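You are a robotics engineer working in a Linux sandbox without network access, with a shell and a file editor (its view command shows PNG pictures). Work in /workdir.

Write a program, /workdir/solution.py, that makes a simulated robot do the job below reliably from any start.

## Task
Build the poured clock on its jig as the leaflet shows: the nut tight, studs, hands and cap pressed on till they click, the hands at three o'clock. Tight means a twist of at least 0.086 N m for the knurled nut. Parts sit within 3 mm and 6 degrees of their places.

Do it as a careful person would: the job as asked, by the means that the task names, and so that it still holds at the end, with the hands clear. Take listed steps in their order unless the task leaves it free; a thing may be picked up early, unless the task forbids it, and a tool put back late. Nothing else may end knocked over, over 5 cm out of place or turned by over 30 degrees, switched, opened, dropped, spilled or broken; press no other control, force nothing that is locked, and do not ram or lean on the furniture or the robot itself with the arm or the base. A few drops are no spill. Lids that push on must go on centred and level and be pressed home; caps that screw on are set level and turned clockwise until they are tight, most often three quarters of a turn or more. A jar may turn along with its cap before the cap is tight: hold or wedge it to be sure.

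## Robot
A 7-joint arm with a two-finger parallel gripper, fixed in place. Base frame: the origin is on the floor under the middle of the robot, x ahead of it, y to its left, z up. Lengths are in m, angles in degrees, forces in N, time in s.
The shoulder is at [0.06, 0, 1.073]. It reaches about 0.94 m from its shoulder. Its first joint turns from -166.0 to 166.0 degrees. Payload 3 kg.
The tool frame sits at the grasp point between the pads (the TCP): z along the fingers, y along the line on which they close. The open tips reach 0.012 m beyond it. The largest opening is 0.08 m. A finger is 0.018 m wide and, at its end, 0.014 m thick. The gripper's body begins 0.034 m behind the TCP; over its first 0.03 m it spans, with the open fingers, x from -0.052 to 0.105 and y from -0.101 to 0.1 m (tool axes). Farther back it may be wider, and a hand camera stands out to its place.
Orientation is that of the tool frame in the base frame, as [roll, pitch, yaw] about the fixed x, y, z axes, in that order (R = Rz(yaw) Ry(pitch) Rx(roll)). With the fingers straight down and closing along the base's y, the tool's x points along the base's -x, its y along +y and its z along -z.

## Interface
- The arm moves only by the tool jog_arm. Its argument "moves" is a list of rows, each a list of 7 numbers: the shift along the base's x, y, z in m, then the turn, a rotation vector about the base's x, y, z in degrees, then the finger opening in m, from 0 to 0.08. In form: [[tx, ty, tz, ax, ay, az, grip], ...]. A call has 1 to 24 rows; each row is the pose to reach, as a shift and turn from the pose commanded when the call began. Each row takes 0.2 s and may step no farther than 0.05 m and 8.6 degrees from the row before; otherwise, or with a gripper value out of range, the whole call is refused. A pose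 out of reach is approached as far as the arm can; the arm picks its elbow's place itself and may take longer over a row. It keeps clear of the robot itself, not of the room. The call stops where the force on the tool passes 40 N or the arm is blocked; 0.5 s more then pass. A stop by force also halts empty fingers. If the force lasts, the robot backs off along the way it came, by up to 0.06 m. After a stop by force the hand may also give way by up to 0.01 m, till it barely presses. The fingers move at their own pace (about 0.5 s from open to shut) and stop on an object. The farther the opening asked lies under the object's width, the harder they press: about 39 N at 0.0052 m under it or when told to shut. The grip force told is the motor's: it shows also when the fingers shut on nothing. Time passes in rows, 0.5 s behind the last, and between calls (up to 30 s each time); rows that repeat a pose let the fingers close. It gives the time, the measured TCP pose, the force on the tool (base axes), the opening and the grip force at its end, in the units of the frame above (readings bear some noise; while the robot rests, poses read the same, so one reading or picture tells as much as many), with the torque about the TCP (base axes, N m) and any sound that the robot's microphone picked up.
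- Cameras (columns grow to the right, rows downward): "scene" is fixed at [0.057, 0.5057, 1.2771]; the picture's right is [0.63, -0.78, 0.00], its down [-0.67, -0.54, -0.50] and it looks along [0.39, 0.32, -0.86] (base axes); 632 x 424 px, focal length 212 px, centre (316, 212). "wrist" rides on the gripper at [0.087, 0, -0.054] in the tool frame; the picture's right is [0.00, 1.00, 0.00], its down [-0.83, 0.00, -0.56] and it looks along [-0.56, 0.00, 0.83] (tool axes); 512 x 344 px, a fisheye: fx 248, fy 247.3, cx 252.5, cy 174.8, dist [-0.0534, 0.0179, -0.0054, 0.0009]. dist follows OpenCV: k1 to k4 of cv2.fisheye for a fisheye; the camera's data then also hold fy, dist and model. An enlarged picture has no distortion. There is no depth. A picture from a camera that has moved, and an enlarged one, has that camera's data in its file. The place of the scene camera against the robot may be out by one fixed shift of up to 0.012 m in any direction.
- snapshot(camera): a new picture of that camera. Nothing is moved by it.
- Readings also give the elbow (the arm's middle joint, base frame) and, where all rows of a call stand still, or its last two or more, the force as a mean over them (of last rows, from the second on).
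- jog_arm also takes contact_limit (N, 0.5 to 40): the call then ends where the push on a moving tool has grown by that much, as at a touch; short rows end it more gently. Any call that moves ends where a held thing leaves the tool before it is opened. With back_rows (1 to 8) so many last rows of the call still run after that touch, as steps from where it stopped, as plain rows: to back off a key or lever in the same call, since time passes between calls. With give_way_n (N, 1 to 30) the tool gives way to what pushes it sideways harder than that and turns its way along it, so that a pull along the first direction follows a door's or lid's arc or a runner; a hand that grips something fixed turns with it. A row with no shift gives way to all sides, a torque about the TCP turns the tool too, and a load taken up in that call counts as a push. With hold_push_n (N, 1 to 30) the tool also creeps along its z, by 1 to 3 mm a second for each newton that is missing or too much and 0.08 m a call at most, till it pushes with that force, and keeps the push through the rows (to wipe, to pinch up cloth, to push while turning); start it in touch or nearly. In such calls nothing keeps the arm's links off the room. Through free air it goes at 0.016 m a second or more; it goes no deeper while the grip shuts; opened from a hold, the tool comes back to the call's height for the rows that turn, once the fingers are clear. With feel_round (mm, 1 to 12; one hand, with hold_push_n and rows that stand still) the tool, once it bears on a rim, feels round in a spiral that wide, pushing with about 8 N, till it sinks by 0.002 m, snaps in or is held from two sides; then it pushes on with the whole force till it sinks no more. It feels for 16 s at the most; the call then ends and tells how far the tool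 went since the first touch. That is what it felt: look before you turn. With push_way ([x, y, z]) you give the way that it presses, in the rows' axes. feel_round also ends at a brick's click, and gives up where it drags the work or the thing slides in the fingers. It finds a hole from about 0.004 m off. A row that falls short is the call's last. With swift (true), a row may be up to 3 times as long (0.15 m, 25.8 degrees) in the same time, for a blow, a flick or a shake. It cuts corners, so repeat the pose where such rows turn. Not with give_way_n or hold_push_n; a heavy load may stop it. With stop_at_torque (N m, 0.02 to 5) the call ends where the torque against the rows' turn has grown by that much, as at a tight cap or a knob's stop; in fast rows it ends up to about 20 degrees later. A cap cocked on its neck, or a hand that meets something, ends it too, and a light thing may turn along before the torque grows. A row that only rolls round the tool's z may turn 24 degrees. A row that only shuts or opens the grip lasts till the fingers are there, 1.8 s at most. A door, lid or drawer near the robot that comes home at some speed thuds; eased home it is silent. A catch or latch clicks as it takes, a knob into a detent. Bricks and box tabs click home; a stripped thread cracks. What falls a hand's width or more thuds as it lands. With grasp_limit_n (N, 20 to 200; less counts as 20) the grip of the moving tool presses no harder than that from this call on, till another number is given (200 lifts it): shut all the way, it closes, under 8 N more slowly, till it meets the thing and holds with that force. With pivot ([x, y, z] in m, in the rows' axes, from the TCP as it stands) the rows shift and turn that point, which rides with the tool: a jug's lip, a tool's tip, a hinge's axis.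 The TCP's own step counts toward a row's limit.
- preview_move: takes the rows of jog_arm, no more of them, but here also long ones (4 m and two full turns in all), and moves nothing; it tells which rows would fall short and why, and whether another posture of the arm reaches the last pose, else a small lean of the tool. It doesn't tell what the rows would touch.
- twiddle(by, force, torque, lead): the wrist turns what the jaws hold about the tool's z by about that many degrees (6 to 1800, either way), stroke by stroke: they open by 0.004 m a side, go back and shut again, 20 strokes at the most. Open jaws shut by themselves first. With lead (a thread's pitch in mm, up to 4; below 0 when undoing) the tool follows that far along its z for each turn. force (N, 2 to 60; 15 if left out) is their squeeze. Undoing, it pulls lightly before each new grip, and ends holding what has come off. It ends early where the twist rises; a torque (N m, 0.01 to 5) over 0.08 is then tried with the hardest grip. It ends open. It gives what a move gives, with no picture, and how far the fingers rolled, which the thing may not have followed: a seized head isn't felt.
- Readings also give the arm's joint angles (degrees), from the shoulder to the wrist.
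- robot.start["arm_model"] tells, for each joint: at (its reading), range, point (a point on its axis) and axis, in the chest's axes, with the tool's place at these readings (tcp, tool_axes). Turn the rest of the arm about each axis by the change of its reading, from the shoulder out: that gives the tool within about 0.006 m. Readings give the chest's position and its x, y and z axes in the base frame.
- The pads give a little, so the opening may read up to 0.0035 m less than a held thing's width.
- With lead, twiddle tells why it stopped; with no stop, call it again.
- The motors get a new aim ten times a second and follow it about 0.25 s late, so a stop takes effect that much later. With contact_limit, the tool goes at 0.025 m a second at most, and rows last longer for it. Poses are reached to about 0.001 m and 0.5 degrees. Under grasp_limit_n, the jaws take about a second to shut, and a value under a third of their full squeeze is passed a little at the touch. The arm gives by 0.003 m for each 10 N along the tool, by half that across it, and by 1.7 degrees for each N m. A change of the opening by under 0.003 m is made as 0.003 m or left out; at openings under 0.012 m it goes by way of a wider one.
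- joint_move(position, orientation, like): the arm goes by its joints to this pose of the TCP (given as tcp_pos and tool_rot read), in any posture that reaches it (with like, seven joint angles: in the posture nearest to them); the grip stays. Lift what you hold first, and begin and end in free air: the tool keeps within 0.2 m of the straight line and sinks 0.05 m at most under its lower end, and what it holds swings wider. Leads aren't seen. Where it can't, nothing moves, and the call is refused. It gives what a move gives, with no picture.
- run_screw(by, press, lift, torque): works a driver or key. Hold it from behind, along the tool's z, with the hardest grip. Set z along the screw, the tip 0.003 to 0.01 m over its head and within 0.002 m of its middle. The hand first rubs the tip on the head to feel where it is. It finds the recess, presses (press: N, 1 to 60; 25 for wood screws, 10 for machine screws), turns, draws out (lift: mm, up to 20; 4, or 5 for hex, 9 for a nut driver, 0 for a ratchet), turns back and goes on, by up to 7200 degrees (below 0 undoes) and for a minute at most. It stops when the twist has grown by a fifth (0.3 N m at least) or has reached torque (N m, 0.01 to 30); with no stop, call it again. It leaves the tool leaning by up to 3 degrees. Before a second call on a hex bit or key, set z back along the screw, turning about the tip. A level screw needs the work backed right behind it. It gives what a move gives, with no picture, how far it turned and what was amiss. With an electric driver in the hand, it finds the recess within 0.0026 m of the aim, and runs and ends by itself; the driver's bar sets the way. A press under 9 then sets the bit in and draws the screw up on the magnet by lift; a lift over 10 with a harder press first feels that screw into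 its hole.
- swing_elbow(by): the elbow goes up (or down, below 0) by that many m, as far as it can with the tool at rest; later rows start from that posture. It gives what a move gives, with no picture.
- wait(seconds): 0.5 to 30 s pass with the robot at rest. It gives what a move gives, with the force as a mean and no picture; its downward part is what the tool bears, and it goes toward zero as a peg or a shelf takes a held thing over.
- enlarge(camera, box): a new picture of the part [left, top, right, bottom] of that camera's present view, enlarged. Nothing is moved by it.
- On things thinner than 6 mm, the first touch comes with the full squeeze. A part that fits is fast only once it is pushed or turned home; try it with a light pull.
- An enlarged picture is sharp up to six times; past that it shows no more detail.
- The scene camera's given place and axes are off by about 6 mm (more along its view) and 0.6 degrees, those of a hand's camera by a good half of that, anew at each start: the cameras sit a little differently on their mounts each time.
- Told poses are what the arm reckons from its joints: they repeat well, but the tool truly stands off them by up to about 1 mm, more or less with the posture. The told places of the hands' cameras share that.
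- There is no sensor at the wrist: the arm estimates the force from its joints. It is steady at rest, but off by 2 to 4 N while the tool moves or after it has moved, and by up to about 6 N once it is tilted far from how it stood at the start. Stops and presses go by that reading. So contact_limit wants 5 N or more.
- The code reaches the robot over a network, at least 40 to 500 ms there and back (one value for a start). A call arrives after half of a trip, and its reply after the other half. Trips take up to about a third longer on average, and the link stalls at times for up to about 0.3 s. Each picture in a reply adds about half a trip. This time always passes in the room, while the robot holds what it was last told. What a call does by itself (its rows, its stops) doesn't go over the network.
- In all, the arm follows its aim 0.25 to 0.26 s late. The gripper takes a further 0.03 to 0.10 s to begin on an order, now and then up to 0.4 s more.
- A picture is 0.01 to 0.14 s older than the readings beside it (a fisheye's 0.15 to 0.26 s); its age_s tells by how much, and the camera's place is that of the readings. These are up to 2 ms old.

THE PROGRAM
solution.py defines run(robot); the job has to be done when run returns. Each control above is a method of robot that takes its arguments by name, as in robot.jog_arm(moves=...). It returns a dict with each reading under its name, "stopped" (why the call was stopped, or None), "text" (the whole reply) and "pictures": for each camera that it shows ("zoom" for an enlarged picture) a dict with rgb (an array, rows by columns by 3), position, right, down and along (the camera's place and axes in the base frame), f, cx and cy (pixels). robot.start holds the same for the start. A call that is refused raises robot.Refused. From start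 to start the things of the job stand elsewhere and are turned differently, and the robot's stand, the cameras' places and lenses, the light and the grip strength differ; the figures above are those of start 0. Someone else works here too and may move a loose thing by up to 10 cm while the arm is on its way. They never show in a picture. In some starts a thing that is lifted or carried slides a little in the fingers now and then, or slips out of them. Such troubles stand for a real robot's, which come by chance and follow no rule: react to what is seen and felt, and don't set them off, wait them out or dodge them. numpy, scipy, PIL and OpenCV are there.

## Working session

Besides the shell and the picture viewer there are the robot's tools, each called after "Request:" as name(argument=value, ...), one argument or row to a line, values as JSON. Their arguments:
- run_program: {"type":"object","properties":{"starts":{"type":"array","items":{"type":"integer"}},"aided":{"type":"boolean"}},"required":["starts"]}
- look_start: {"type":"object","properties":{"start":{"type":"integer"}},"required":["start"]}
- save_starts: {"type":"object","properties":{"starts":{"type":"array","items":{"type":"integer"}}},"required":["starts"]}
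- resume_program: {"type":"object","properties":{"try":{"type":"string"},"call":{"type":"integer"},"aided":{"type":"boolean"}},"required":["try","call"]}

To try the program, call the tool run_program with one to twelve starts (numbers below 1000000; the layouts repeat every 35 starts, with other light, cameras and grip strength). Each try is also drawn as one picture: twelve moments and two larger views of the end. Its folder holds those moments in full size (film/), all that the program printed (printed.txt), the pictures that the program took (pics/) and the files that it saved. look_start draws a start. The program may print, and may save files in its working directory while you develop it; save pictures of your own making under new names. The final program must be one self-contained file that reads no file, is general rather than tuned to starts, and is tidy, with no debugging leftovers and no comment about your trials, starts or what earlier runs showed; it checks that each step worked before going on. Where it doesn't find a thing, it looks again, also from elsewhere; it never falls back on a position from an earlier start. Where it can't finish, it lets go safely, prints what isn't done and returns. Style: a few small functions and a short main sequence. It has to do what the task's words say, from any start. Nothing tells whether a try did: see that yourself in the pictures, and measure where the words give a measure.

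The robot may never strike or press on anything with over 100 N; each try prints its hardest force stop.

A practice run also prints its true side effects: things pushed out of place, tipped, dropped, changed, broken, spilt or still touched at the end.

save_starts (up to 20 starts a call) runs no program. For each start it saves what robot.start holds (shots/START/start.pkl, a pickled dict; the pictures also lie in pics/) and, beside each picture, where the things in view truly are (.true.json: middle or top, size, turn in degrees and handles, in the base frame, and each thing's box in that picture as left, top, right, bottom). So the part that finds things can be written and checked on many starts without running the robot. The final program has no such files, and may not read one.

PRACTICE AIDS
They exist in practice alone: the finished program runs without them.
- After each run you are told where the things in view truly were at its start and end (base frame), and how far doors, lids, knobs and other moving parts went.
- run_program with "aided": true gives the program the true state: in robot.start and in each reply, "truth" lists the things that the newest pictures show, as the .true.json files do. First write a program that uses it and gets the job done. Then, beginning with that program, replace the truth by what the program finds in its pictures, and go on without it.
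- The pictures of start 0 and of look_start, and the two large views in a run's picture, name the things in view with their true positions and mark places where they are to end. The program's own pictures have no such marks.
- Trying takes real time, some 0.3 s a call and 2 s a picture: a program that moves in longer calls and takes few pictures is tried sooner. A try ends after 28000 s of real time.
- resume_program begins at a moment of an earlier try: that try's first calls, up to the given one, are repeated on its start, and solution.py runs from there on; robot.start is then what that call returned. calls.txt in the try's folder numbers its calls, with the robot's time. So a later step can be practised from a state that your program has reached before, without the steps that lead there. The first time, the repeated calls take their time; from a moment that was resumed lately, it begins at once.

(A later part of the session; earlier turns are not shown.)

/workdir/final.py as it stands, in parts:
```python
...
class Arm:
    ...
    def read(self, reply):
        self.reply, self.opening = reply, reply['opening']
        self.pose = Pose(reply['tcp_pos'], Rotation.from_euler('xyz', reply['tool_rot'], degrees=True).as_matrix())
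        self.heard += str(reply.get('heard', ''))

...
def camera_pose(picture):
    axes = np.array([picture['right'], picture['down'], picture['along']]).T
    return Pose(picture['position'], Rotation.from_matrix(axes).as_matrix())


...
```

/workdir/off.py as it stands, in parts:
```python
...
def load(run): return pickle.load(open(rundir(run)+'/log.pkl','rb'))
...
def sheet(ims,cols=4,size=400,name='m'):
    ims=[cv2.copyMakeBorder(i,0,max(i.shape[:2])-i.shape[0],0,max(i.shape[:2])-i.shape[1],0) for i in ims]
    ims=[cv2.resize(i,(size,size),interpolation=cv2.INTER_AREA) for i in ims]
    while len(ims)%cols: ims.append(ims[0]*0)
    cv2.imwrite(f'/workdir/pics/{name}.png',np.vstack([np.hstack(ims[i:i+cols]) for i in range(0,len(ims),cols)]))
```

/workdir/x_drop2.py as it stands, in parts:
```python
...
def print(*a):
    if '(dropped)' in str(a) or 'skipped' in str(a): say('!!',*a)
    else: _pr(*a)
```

View /workdir/pics/m.png

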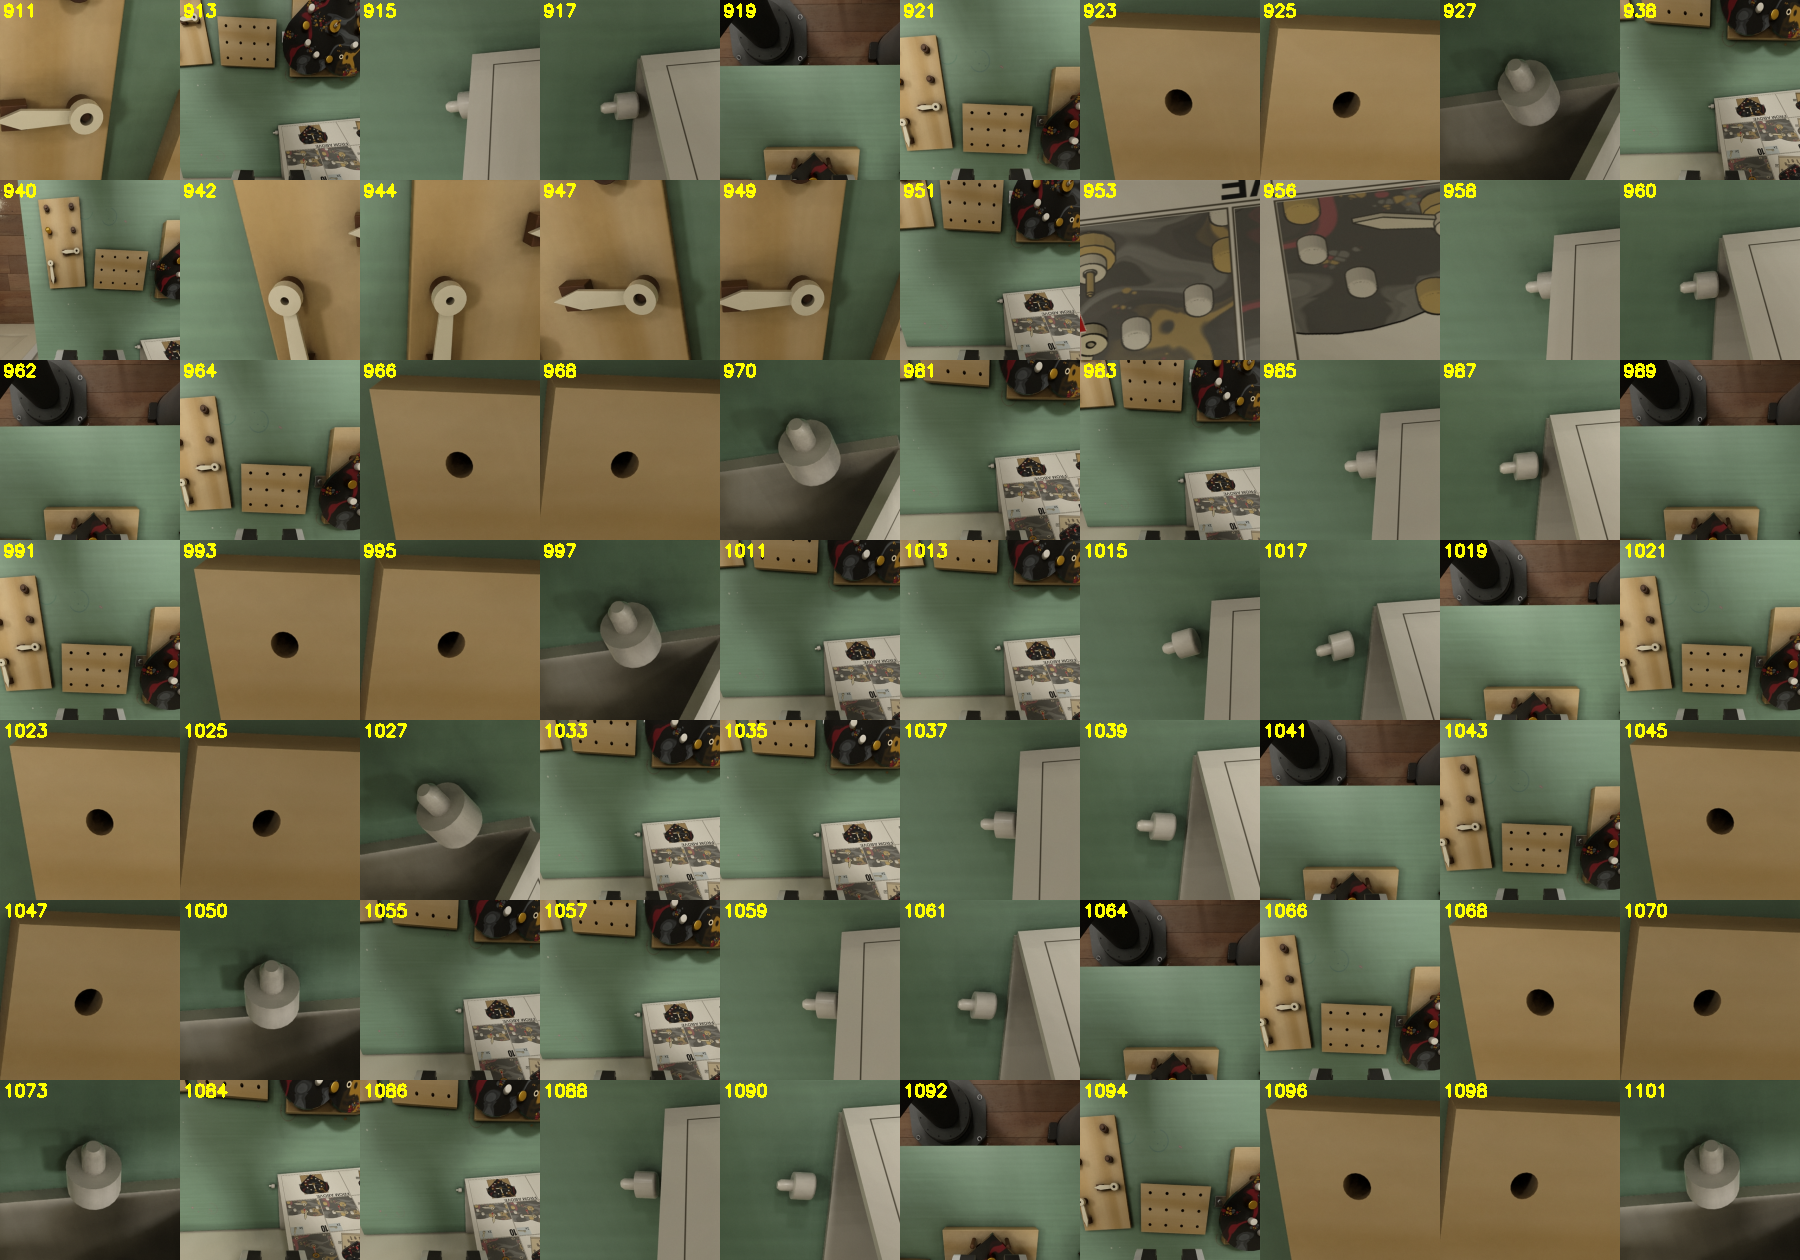

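View /workdir/pics/m2.png

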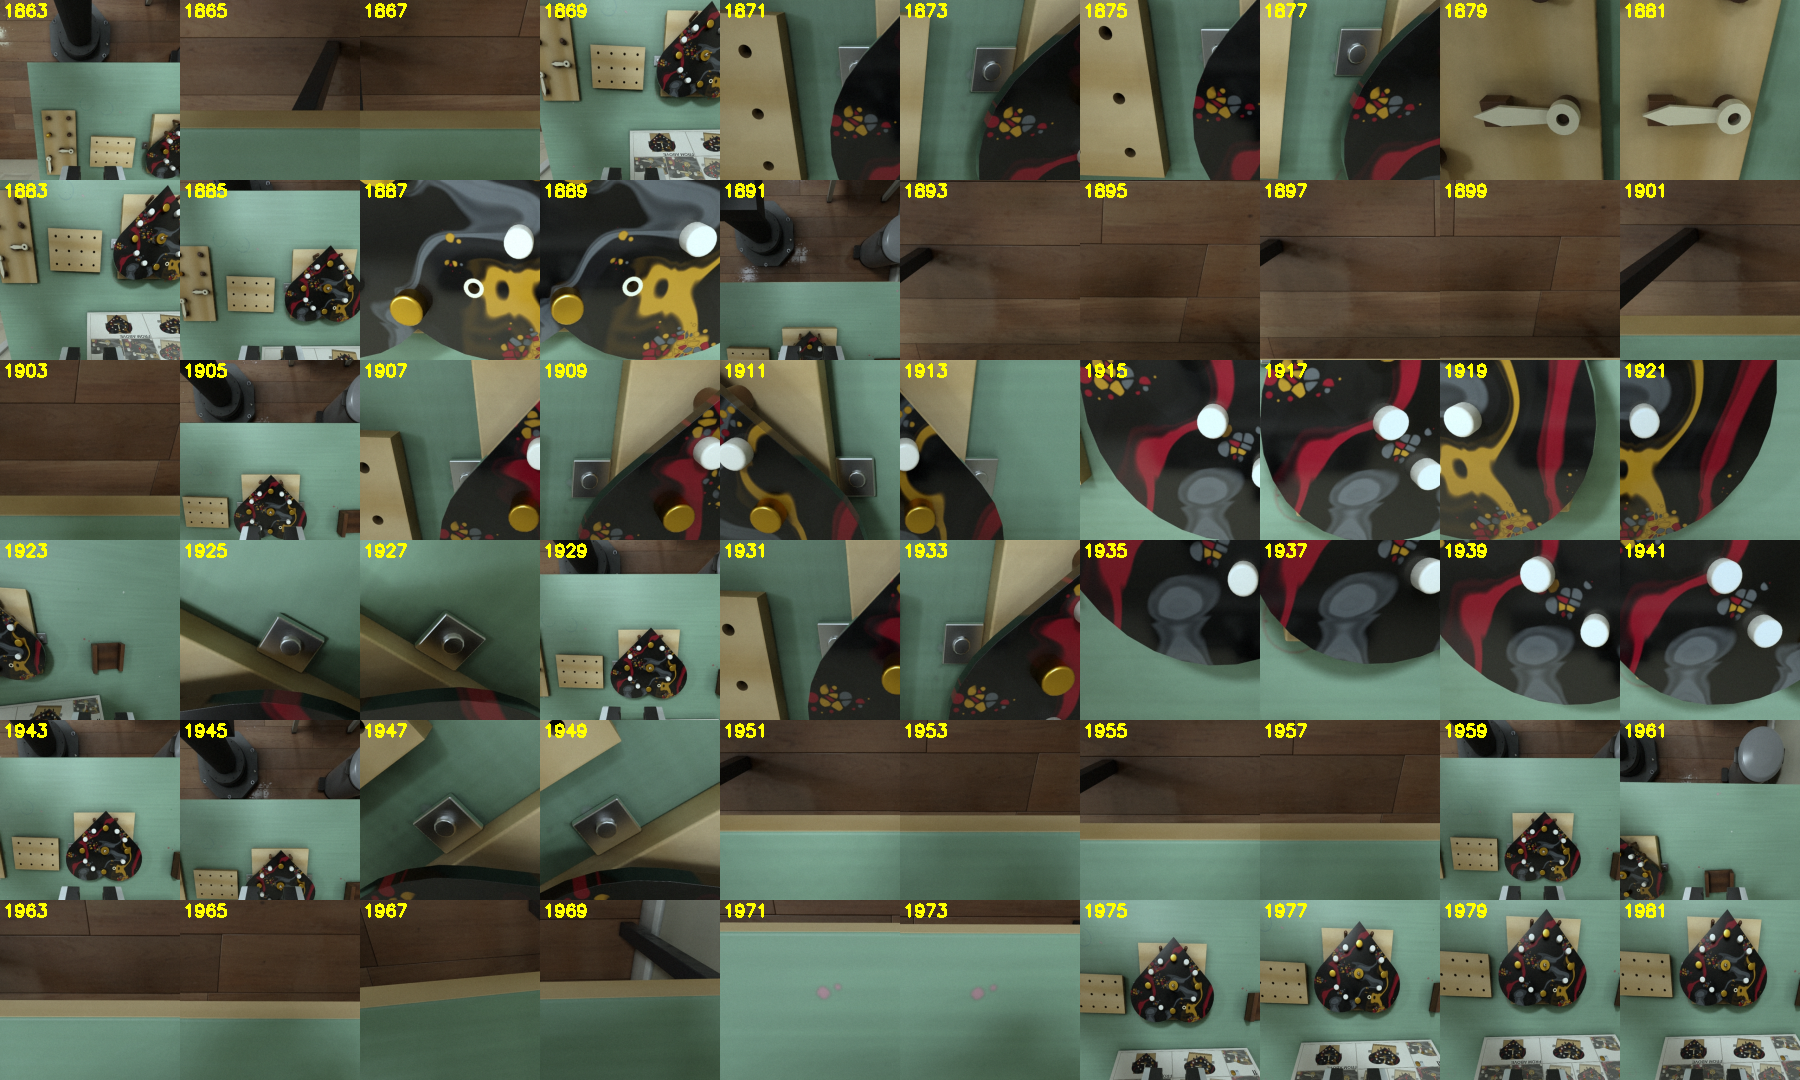

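```bash
cd /workdir && sed -n '/^def find_leaflet/,/^def /p' src/d_find.py; sed -n '/^def clutter/,$p' src/d_find.py | head -40; python3 - <<'E'
exec(open('/workdir/off.py').read())
import json
def V(n):
    p=json.load(open(f'runs/051_start128/pics/{n:03d}_zoom.json')); p['rgb']=cv2.imread(f'runs/051_start128/pics/{n:03d}_zoom.png')[:,:,::-1]; return p
for n in (927,970,997,1027,1050,1073,1101):
    p=V(n); c=camera_pose(p); print(n,c.pos,np.round(c.axes.T,2).tolist())
ims=[V(n)['rgb'][:,:,::-1] for n in (1084,1090,1101)]
sheet(ims,3,500)
E
grep -h "leaflet" runs/039_start23/log.txt runs/041_start58/log.txt; tail -22 runs/051_start128/calls.txt | tr '\n' ';'
```

```text
def find_leaflet(bench):
    """Notes the room to keep out of. The leaflet leans back from a foot line behind the jig, and ends where
    the table shows again; if no foot line shows, all that is not table close behind the jig is avoided."""
    postures = [turned(0, 0, bench.jig.yaw + yaw) for yaw in range(-14, 15)]
    feet = matches([bench.surveys[SPOTS[0]]], LEAFLET_FOOT, bench.jig @ [0, 0.19, TABLE], 0.055, 0.002, postures)
    foot, ends = feet[0][1] if feet else bench.jig @ Pose([0, 0.15, TABLE]), []
    for side in (-1, 1):
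        strip = grid((0, 0.4), (0.006, 0.014), 0.014, 0.004) * [side, 1, 1]
        shares = [NOT_TABLE.share(*view.tones(foot @ strip)).mean(axis=0) for view in bench.surveys.values()]
        ends.append(strip[0, np.argmax(np.max(shares, axis=0) < 0.5) - 1, 0])
    slope = grid(ends, (0, 0.2), 0, 0.008).reshape(-1, 3)
    bench.arm.things['leaflet'] = foot @ (slope + slope[:, 1:2] / 0.72 * UP)


def face_points(face):
def clutter(bench, part):
    """Points on the other parts that the pictures show beside a part, and on the rack or the board's dark pegs."""
    points, middle = [], part.pose.pos
    on_board = middle[2] < RACK_TOP and all(on_wood(view, middle, part.kind.width / 2 + 0.008) for view in part.views)
    for z, colours in ((RACK_TOP, [BLACK if on_board else WOOD]), (middle[2] + 0.003, [GOLD, WHITE])):
        plane = around(at_height(middle, z), 0.035, 0.0015)
        shares = [sum(colour.share(*view.tones(plane)) for colour in colours) for view in part.views]
        points += list(plane[ndimage.binary_opening(np.min(shares, axis=0) > 0.6) & ~on_lugs(bench, plane)])
    for view, solid in product(part.views, part.kind.solids):
        hull = cv2.convexHull(view.pixels(part.pose @ solid).astype(np.float32))
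        points = [p for p in points if cv2.pointPolygonTest(hull, tuple(view.pixels(p)), True) < -5]
    return np.reshape(points, (-1, 3))
927 [0.531  0.5435 0.8266] [[-0.82, -0.57, -0.0], [-0.37, 0.52, 0.77], [-0.44, 0.63, -0.64]]
970 [0.5312 0.5445 0.8271] [[-0.81, -0.58, -0.0], [-0.37, 0.52, 0.77], [-0.45, 0.63, -0.64]]
997 [0.5323 0.5454 0.8272] [[-0.81, -0.58, 0.0], [-0.37, 0.52, 0.77], [-0.45, 0.62, -0.64]]
1027 [0.5209 0.5384 0.8264] [[-0.85, -0.52, -0.0], [-0.34, 0.54, 0.77], [-0.4, 0.66, -0.64]]
1050 [0.5445 0.5621 0.8262] [[-0.75, -0.66, -0.0], [-0.42, 0.48, 0.77], [-0.5, 0.58, -0.64]]
1073 [0.5446 0.5628 0.827 ] [[-0.75, -0.66, 0.0], [-0.42, 0.49, 0.77], [-0.51, 0.58, -0.64]]
1101 [0.5434 0.5621 0.8265] [[-0.76, -0.65, -0.0], [-0.42, 0.49, 0.77], [-0.5, 0.59, -0.64]]
[16 18]   leaflet [-0.307   0.1848  0.74  ] 0.432
[15 18]   leaflet [-0.311   0.1875  0.74  ] 0.432
1026 2203.6 s enlarge;1027 2206.1 s jog_arm;1028 2206.3 s enlarge;1029 2208.2 s jog_arm;1030 2208.5 s enlarge;1031 2210.2 s jog_arm;1032 2210.4 s enlarge;1033 2212.3 s jog_arm;1034 2216.5 s jog_arm;1035 2216.7 s enlarge;1036 2219.1 s jog_arm;1037 2220.9 s jog_arm;1038 2222.5 s jog_arm;1039 2224.6 s jog_arm;1040 2230.1 s jog_arm;1041 2232.7 s jog_arm;1042 2235.1 s jog_arm;1043 2237.8 s jog_arm;1044 2239.8 s jog_arm;1045 2241.3 s jog_arm;1046 2242.8 s jog_arm;1047 2244.8 s jog_arm;
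```

View /workdir/pics/m.png

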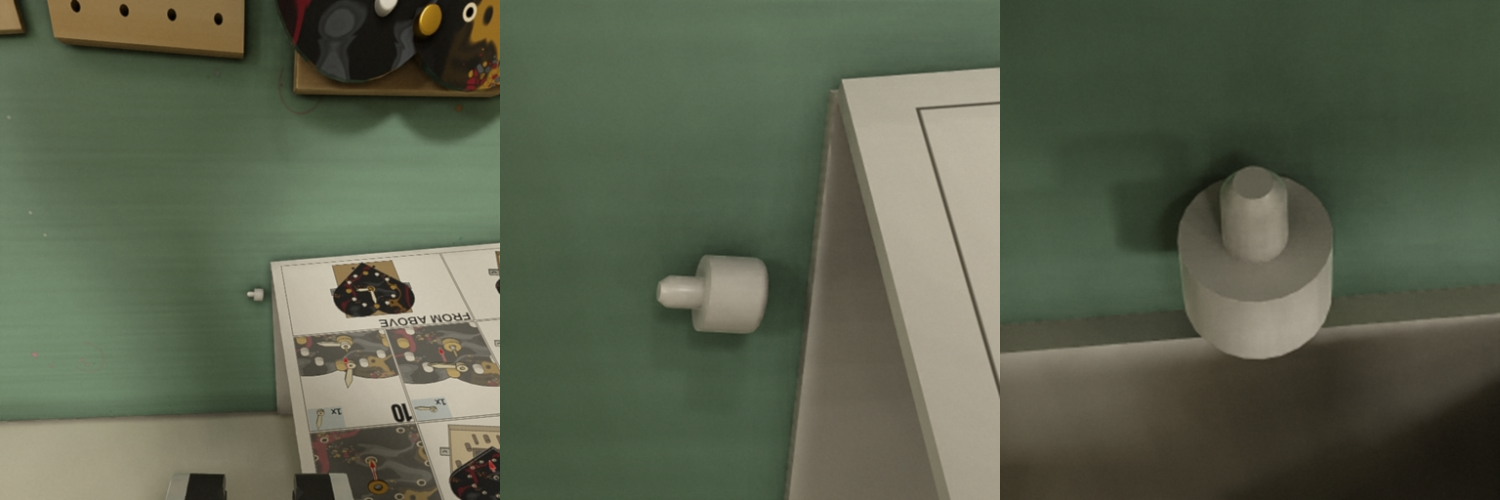

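```bash
cd /workdir; cmp solution.py final.py && echo same; grep -n "^def " src/d_find.py src/e_handle.py src/f_steps.py
```

```text
same
src/d_find.py:80:def find_jig(bench):
src/d_find.py:95:def place_jig(bench, nest):
src/d_find.py:102:def measure_jig(bench):
src/d_find.py:113:def find_leaflet(bench):
src/d_find.py:127:def face_points(face):
src/d_find.py:134:def ring_pose(views, guess):
src/d_find.py:144:def find_face(bench):
src/d_find.py:157:def calibrate(bench):
src/d_find.py:177:def tab_side(views, movement):
src/d_find.py:184:def best_fit(views, kind, rough):
src/d_find.py:198:def stands_on_its_head(stud):
src/d_find.py:205:def likenesses(bench, views, shape, point):
src/d_find.py:216:def examine(bench, kind, point):
src/d_find.py:230:def find(bench, kind, goal):
src/d_find.py:245:def on_wood(view, point, radius=0.012):
src/d_find.py:249:def on_lugs(bench, points):
src/d_find.py:254:def free_rack_hole(bench):
src/d_find.py:268:def open_spot(bench):
src/d_find.py:276:def clutter(bench, part):
src/e_handle.py:8:def crowding(tool, opening, obstacles):
src/e_handle.py:14:def awkwardness(tool, opening, *obstacles):
src/e_handle.py:22:def surroundings(bench, part):
src/e_handle.py:27:def choose_grip(bench, part, goals):
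src/e_handle.py:47:def safe_height(bench, tool):
src/e_handle.py:57:def ferry(bench, goal):
src/e_handle.py:68:def drag_out(bench, part):
src/e_handle.py:89:def grasp(bench, part, grip, width):
src/e_handle.py:110:def take(bench, part, grip, width):
src/e_handle.py:119:def is_held(bench):
src/e_handle.py:125:def check_grip(bench):
src/e_handle.py:130:def take_aim(bench, goal, place, lean):
src/e_handle.py:147:def destination(goals, rim, snug, mark=None):
src/e_handle.py:152:def lower(bench, place):
src/e_handle.py:174:def release(bench):
src/e_handle.py:179:def carry(bench, part, place):
src/e_handle.py:185:def take_tipped(bench, part, heel):
src/e_handle.py:191:def stand_up(bench, part):
src/e_handle.py:213:def turn_over(bench, part):
src/e_handle.py:223:def is_hemmed_in(bench, part, place):
src/e_handle.py:229:def put_in(bench, kind, place):
src/e_handle.py:240:def clicked(arm):
src/e_handle.py:244:def press(arm, tool):
src/e_handle.py:254:def touch(bench, point, opening, force=6):
src/e_handle.py:265:def let_go(bench):
src/e_handle.py:277:def persist(bench, step, *details):
src/f_steps.py:5:def any_turn(point):
src/f_steps.py:9:def look_round(bench):
src/f_steps.py:24:def spindle_in_nest(bench):
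src/f_steps.py:32:def seat_movement(bench):
src/f_steps.py:48:def stud_in_the_way(bench):
src/f_steps.py:64:def clear_studs(bench):
src/f_steps.py:76:def washer_is_on(bench, kind):
src/f_steps.py:80:def put_washer(bench, kind):
src/f_steps.py:90:def scoop(face, lift, slope, opening):
src/f_steps.py:96:def guide(arm, steps, trail):
src/f_steps.py:105:def take_face(bench):
src/f_steps.py:127:def face_in_hand(bench):
src/f_steps.py:137:def lay_face(bench):
src/f_steps.py:156:def measure_face(bench):
src/f_steps.py:164:def seat_face(bench):
src/f_steps.py:175:def twiddle(bench, by, torque):
src/f_steps.py:187:def start_nut(bench):
src/f_steps.py:193:def find_nut(bench):
src/f_steps.py:202:def tighten_nut(bench):
src/f_steps.py:212:def press_home(bench, tool):
src/f_steps.py:224:def set_stud(bench, hour):
src/f_steps.py:232:def measure_dial(bench):
src/f_steps.py:242:def on_spindle(bench, kind, goal):
src/f_steps.py:251:def check_seat(bench, kind, goal):
src/f_steps.py:258:def hub_roll(bench):
src/f_steps.py:268:def point_hand(bench, part, goal):
src/f_steps.py:279:def set_hand(bench, kind, hour):
src/f_steps.py:296:def set_cap(bench):
src/f_steps.py:320:def run(robot):
```

```bash
cd /workdir; cat src/d_find.py
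```

```text
# ---------------------------------------------------------------- looking for things

SPOTS = [(0.0, 0.06), (0.27, 0.06), (0.27, -0.12), (0.0, -0.12), (-0.25, -0.12), (-0.25, 0.04)]
SPREAD = np.array([0.002, 0.002, 0.003, 1.5, 1.5, 4.0])
LOOSE = np.array([0.003, 0.003, 0.005, 20.0, 20.0, 6.0])


class Bench:
    """The arm and its camera, with what is known of the work."""

    def __init__(self, robot):
        self.arm = Arm(robot)
        self.eye = Eye(self.arm)
        self.jig = self.spindle = self.face = self.held = self.left_at = None
        self.surveys, self.fitted, self.snags, self.sag = {}, [], [], 0.0

    def look(self, point, radius, height=0.15, lean=20, pitch=0, side=0.0, turn=0):
        """A picture of a point's surroundings, seen from this high and lean degrees off the vertical."""
        yaw = self.jig.yaw + 90 + turn
        sight = UP - np.tan(np.radians(lean)) * unit(yaw) + side / height * unit(yaw - 90)
        axes = tool_axes(yaw, pitch)
        for rise in np.arange(height, height + 0.2, 0.01):
            tool = within_reach(Pose(point + rise * sight - axes @ self.eye.mount.pos, axes), point)
            if self.arm.is_clear(tool):
                break
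        self.arm.travel(tool)
        return self.eye.zoom(point, radius)

    def way_out(self, point):
        """The level direction away from the face, for a point that lies low by its edge; else zeros."""
        face = self.arm.things.get('face', UP[None])
        near = face[(flat(face - point) < 0.025) & (face[:, 2] > point[2] + 0.012)]
        return unit(bearing(point - near.mean(axis=0))) if len(near) else np.zeros(3)

    def stereo(self, point, radius):
        """Two pictures of a point, from a side where the face does not hide it."""
        way = self.way_out(point)
        turn = np.clip(wrap(bearing(way) - self.jig.yaw + 35) + 55, -80, 190) if way.any() else 0
        return [self.look(point, radius, lean=33 if way.any() else 20, side=side, turn=turn) for side in (-0.04, 0.04)]

    def survey(self, spot):
        self.surveys[spot] = self.look(self.jig @ [*spot, 0.755], 0.2, height=0.36, lean=3, pitch=20)
        self.arm.straighten()

    def is_loose(self, point):
        return all(flat(point - place) > 0.01 for place in self.fitted)

    def sightings(self, spot, kind, z=0.755):
        """(score, pose) of what looks like a loose thing of this kind in the last survey from a spot."""
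        view, middle, found = self.surveys[spot], self.jig @ [*spot, z], []
        face, leaflet = (self.arm.things.get(name, UP[None]) for name in ('face', 'leaflet'))
        painted = view.pixels(face), view.pixels(leaflet)
        for score, pose in matches([view], kind, middle, 0.22, max(kind.margin / 3, kind.size / 27), kind.postures):
            on_face, on_leaflet = (flat(pixels - view.pixels(pose.pos)).min() < 8 for pixels in painted)
            if on_face and kind is not FACE:
                ray = view.camera.pos - pose.pos
                score, pose = 0.85 * score, pose + ray * (face[0, 2] + kind.top - z) / ray[2]
            if np.abs((pose.pos - middle) @ self.jig.axes).max() < 0.18 and not on_leaflet and self.is_loose(pose.pos):
                found.append((score, pose))
        return sorted(found, key=lambda sighting: -sighting[0])

    def search(self, kind, z=0.755):
        """Yields what may be the kind. It looks anew from each spot, the most promising first."""
        def promise(spot):
            return max([score for score, _ in self.sightings(spot, kind, z)], default=0)

        tried = []
        for least in (0.55, 0.25):
            for spot in sorted(self.surveys, key=promise, reverse=True):
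                with suppress(Trouble):
                    self.survey(spot)
                for score, pose in self.sightings(spot, kind, z)[:4]:
                    if score > least and all(np.linalg.norm(pose.pos - place) > 0.008 for place in tried):
                        tried.append(pose.pos)
                        yield pose


def find_jig(bench):
    """Takes the jig from the scene camera's picture, then its nest from close by."""
    for attempt in range(3):
        scene = bench.arm.robot.snapshot(camera='scene')['pictures']['scene']
        views = [View(scene, camera_pose(scene))]
        plates = matches(views, PLATE, at_height(SHOULDER, PLATE_TOP), 0.85, 0.006, PLATE.postures)
        for _, plate in plates[attempt:attempt + 1]:
            bench.jig = level(plate.pos, bearing(plate.pos - SHOULDER) - 105)
            view = bench.look(plate.pos, 0.18, height=0.34, lean=3, pitch=20)
            for score, nest in matches([view], NEST, at_height(plate.pos, NEST_TOP), 0.09, 0.002, NEST.postures)[:1]:
                if score > 0.3:
                    return place_jig(bench, nest)
    raise Trouble('the jig was not found')


def place_jig(bench, nest):
    bench.jig = level(at_height(nest.pos, 0), nest.yaw)
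    plate = grid((-0.085, 0.085), (-0.1, 0.09), PLATE_TOP, 0.006).reshape(-1, 3)
    lugs = grid((-0.105, 0.105), (-0.016, 0.006), TABLE + 0.007, 0.005).reshape(-1, 3)
    bench.arm.things['jig'] = bench.jig @ np.concatenate([plate, lugs, np.concatenate(POSTS)[::3] + NEST_TOP * UP])


def measure_jig(bench):
    guess = bench.jig + NEST_TOP * UP
    views = [bench.look(guess.pos, 0.1, height=0.22, lean=5, pitch=20, turn=turn) for turn in (0, 90)]
    spread, reaches = [0.004, 0.004, 0.0005, 0.01, 0.01, 2], (0.005, 0.003, 0.001, 0.0006)
    shifts = around(0, 0.008, 0.004).reshape(-1, 3)
    nest, quality = best([fit(views, NEST, guess + shift, spread, reaches) for shift in shifts])
    if quality < 0.5:
        raise Trouble('the nest does not show where it should')
    place_jig(bench, nest)


def find_leaflet(bench):
    """Notes the room to keep out of. The leaflet leans back from a foot line behind the jig, and ends where
    the table shows again; if no foot line shows, all that is not table close behind the jig is avoided."""
    postures = [turned(0, 0, bench.jig.yaw + yaw) for yaw in range(-14, 15)]
    feet = matches([bench.surveys[SPOTS[0]]], LEAFLET_FOOT, bench.jig @ [0, 0.19, TABLE], 0.055, 0.002, postures)
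    foot, ends = feet[0][1] if feet else bench.jig @ Pose([0, 0.15, TABLE]), []
    for side in (-1, 1):
        strip = grid((0, 0.4), (0.006, 0.014), 0.014, 0.004) * [side, 1, 1]
        shares = [NOT_TABLE.share(*view.tones(foot @ strip)).mean(axis=0) for view in bench.surveys.values()]
        ends.append(strip[0, np.argmax(np.max(shares, axis=0) < 0.5) - 1, 0])
    slope = grid(ends, (0, 0.2), 0, 0.008).reshape(-1, 3)
    bench.arm.things['leaflet'] = foot @ (slope + slope[:, 1:2] / 0.72 * UP)


def face_points(face):
    points = grid((-0.11, 0.11), (-0.11, 0.1), 0, 0.005).reshape(-1, 3)
    hulls = [cv2.convexHull(half[:, :2].astype(np.float32)) for half in HALVES]
    top = [p for p in points if any(cv2.pointPolygonTest(hull, tuple(p[:2]), True) > -0.001 for hull in hulls)]
    return face @ np.concatenate([top, *HALVES])


def ring_pose(views, guess):
    """The face's pose by the white rings round its twelve holes."""
    postures = [turned(0, 0, guess.yaw + yaw) for yaw in (-3, -1.5, 0, 1.5, 3)]
    for _, rough in matches(views, RINGS, guess.pos, 0.015, 0.001, postures, np.arange(-3, 4) * 0.003)[:1]:
        pose, quality = fit(views, RINGS, rough, [0.002, 0.002, 0.003, 1, 1, 1], (0.0015, 0.0008, 0.0005))
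        if quality > 0.6:
            return pose
    raise Trouble('the face does not show where it should')


def find_face(bench):
    """The face on its rest, by its outline."""
    for rough in bench.search(FACE, REST_TOP + 0.008):
        view = bench.look(rough.pos, 0.13, height=0.26, lean=5, pitch=20)
        for _, rough in matches([view], FACE, rough.pos, 0.03, 0.003, FACE.postures)[:1]:
            face, quality = fit([view], FACE, rough, [0.005, 0.005, 0.004, 0.01, 0.01, 4], (0.006, 0.003, 0.0015))
            if quality > 0.25:
                face = level(at_height(face.pos, REST_TOP + 0.008), face.yaw)
                bench.arm.things['face'] = face_points(face)
                return face
    raise Trouble('the face was not found')


def calibrate(bench):
    """Finds how the camera truly sits on the hand, from the face's rings seen from all sides."""
    face, eye = find_face(bench), bench.eye
    views = [bench.look(face.pos, 0.075, *stand) for stand in (
        (0.16, 20, 0, 0, -60), (0.21, 0, 20, 0, 0), (0.15, 20, 0, -0.06, 0), (0.15, 20, 0, 0.06, 0),
        (0.14, 25, 0, 0, 60), (0.17, 20, 0, 0, 140))]
    seen = [view.pixels(ring_pose([view], face) @ HOURS) for view in views]

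    def gaps(v):
        mount, marks = eye.told.nudged(v[:6]), face.nudged([v[6], v[7], 0, 0, 0, v[8]]) @ HOURS
        errors = [(lens(view.picture, (view.tool @ mount).inverse() @ marks) - uv) / view.picture['f']
                  for view, uv in zip(views, seen)]
        return np.concatenate([np.ravel(errors), v[:3] / 10, v[3:6] / 1000])

    solved = least_squares(gaps, np.zeros(9), x_scale=[0.001] * 3 + [0.3] * 3 + [0.001, 0.001, 1])
    if np.std(solved.fun) > 0.003:
        raise Trouble('the face moved between the pictures')
    eye.mount = eye.told.nudged(solved.x[:6])


def tab_side(views, movement):
    """The movement's pose with its y axis toward the tab."""
    poses = [movement @ Pose(axes=axes) for axes in all_round(90)]
    spread = [0.001, 0.001, 0.002, 0.01, 0.01, 0.01]
    return max(poses, key=lambda pose: fit(views, TAB_HOLE, pose, spread, (0.0015, 0.0008))[1])


def best_fit(views, kind, rough):
    """The pose near a rough one that suits the pictures best; one that leans has to suit them clearly better."""
    fits = [fit(views, kind, rough, SPREAD)]
    if kind.tipped and fits[0][1] < 0.9:
        fits += [fit(views, kind, rough @ Pose(axes=axes), SPREAD * [1, 1, 1, 1, 1, 3], (0.003, 0.002, 0.001, 0.0006))
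                 for axes in all_round(30)]
    fits = [(level(pose.pos, pose.yaw), quality) for pose, quality in fits]
    if not kind.tipped and fits[0][1] < 0.85:
        for lean in (0, 0), (25, 0), (-25, 0), (0, 25), (0, -25):
            pose, quality = fit(views, kind, rough.nudged([0, 0, 0, *lean, 0]), LOOSE, np.linspace(0.005, 0.0006, 6))
            fits.append((pose, quality - 0.15))
    return best(fits)


def stands_on_its_head(stud):
    """Tells it from the stud's height, or from the peg that shows where its plain top should be."""
    tops = [view.tones(around(stud.pose @ [0, 0, stud.kind.top], 0.003, 0.0003))[2] for view in stud.views]
    roughness = min(np.std(top - ndimage.gaussian_filter(top, 4)) for top in tops)
    return stud.pose.tilt() < 15 and (stud.pose.pos[2] < TABLE + 0.0075 or roughness > stud.kind.plain)


def likenesses(bench, views, shape, point):
    """Yields the loose parts of this shape that the pictures may show near a point."""
    step, heights = max(shape.margin / 5, shape.size / 35), np.arange(-4, 7) * 0.004
    roughs = [rough for _, rough in matches(views, shape, point, 5 * shape.margin, step, shape.postures, heights)
              if bench.is_loose(rough.pos) or flat(rough.pos - point) < 0.004]
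    for rough in roughs[:4 if shape is MOVEMENT else 1]:
        pose, quality = best_fit(views, shape, rough)
        pose = tab_side(views, pose) if shape is MOVEMENT else pose
        yield Record(kind=shape, pose=pose, views=views, quality=quality - 0.04 * bool(shape.tipped))


def examine(bench, kind, point):
    """The part that stands or lies near a point, if it is more like this kind than like any other."""
    views = bench.stereo(point, kind.size + 0.025)
    parts = [part for shape in PARTS if shape.colour is kind.colour for part in likenesses(bench, views, shape, point)]
    part = max([part for part in parts if part.kind.name == kind.name], key=lambda part: part.quality, default=None)
    if not part or part.quality < 0.55:
        return None
    if any(other.quality > part.quality and flat(other.pose.pos - part.pose.pos) < other.kind.size for other in parts):
        return None
    if hasattr(part.kind, 'plain') and stands_on_its_head(part):
        part.kind, part.pose = on_its_head(part.kind), level(part.pose.pos - 0.0008 * UP)
    return part


def find(bench, kind, goal):
    """A loose part of this kind. After trouble it may be at its goal, or near where the hand left it."""
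    left_at, bench.left_at = bench.left_at, None
    first = []
    if left_at is not None:
        bench.survey(tuple((bench.jig.inverse() @ left_at)[:2]))
        first = [Pose(goal)] if flat(left_at - goal) < 0.02 else []
    for sighting in chain(first, bench.search(kind)):
        with suppress(Trouble):
            part = examine(bench, kind, sighting.pos)
            if part:
                return part
    raise Trouble(f'no {kind.name} was found')


def on_wood(view, point, radius=0.012):
    return WOOD.share(*view.tones(point + disc(radius, 0)[None])).mean() > 0.6


def on_lugs(bench, points):
    """Tells which points lie in the band across the jig that holds its two flat grey lugs."""
    return np.all(np.abs((bench.jig.inverse() @ points)[..., :2] + [0, 0.005]) < [0.11, 0.016], axis=-1)


def free_rack_hole(bench):
    """An empty hole in the rack, one toward its front if it may be."""
    for middle in (0.2, -0.03), (0.2, -0.09), (0.2, 0.05):
        view = bench.look(bench.jig @ [*middle, RACK_TOP], 0.14, height=0.25, lean=3, pitch=20)
        holes = matches([view], RACK_HOLE, bench.jig @ [*middle, RACK_TOP], 0.12, 0.001, RACK_HOLE.postures)
        places = [bench.jig.inverse() @ hole.pos for score, hole in holes if score > 0.42 and on_wood(view, hole.pos)]
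        for place in sorted([place for place in places if 0.125 < place[0] < 0.28], key=lambda place: place[1]):
            guess, spread = Pose(bench.jig @ place), [0.002, 0.002, 0.001, 0.01, 0.01, 0.01]
            hole, quality = fit(bench.stereo(guess.pos, 0.02), RACK_HOLE, guess, spread)
            if quality > 0.55 and abs(hole.pos[2] - RACK_TOP) < 0.002:
                return at_height(hole.pos, RACK_TOP)
    raise Trouble('the rack shows no free hole')


def open_spot(bench):
    """A place on the table in front of the jig where no part lies."""
    spots = [bench.jig @ [x, -0.175, TABLE] for x in (0, -0.05, 0.05, -0.1)]
    view = bench.look(spots[0], 0.13, height=0.25, lean=3, pitch=20)
    tones = [view.tones(around(spot, 0.03, 0.002)) for spot in spots]
    return spots[np.argmin([round(50 * (GOLD.share(*there) + WHITE.share(*there)).mean()) for there in tones])]


def clutter(bench, part):
    """Points on the other parts that the pictures show beside a part, and on the rack or the board's dark pegs."""
    points, middle = [], part.pose.pos
    on_board = middle[2] < RACK_TOP and all(on_wood(view, middle, part.kind.width / 2 + 0.008) for view in part.views)
    for z, colours in ((RACK_TOP, [BLACK if on_board else WOOD]), (middle[2] + 0.003, [GOLD, WHITE])):
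        plane = around(at_height(middle, z), 0.035, 0.0015)
        shares = [sum(colour.share(*view.tones(plane)) for colour in colours) for view in part.views]
        points += list(plane[ndimage.binary_opening(np.min(shares, axis=0) > 0.6) & ~on_lugs(bench, plane)])
    for view, solid in product(part.views, part.kind.solids):
        hull = cv2.convexHull(view.pixels(part.pose @ solid).astype(np.float32))
        points = [p for p in points if cv2.pointPolygonTest(hull, tuple(view.pixels(p)), True) < -5]
    return np.reshape(points, (-1, 3))
```

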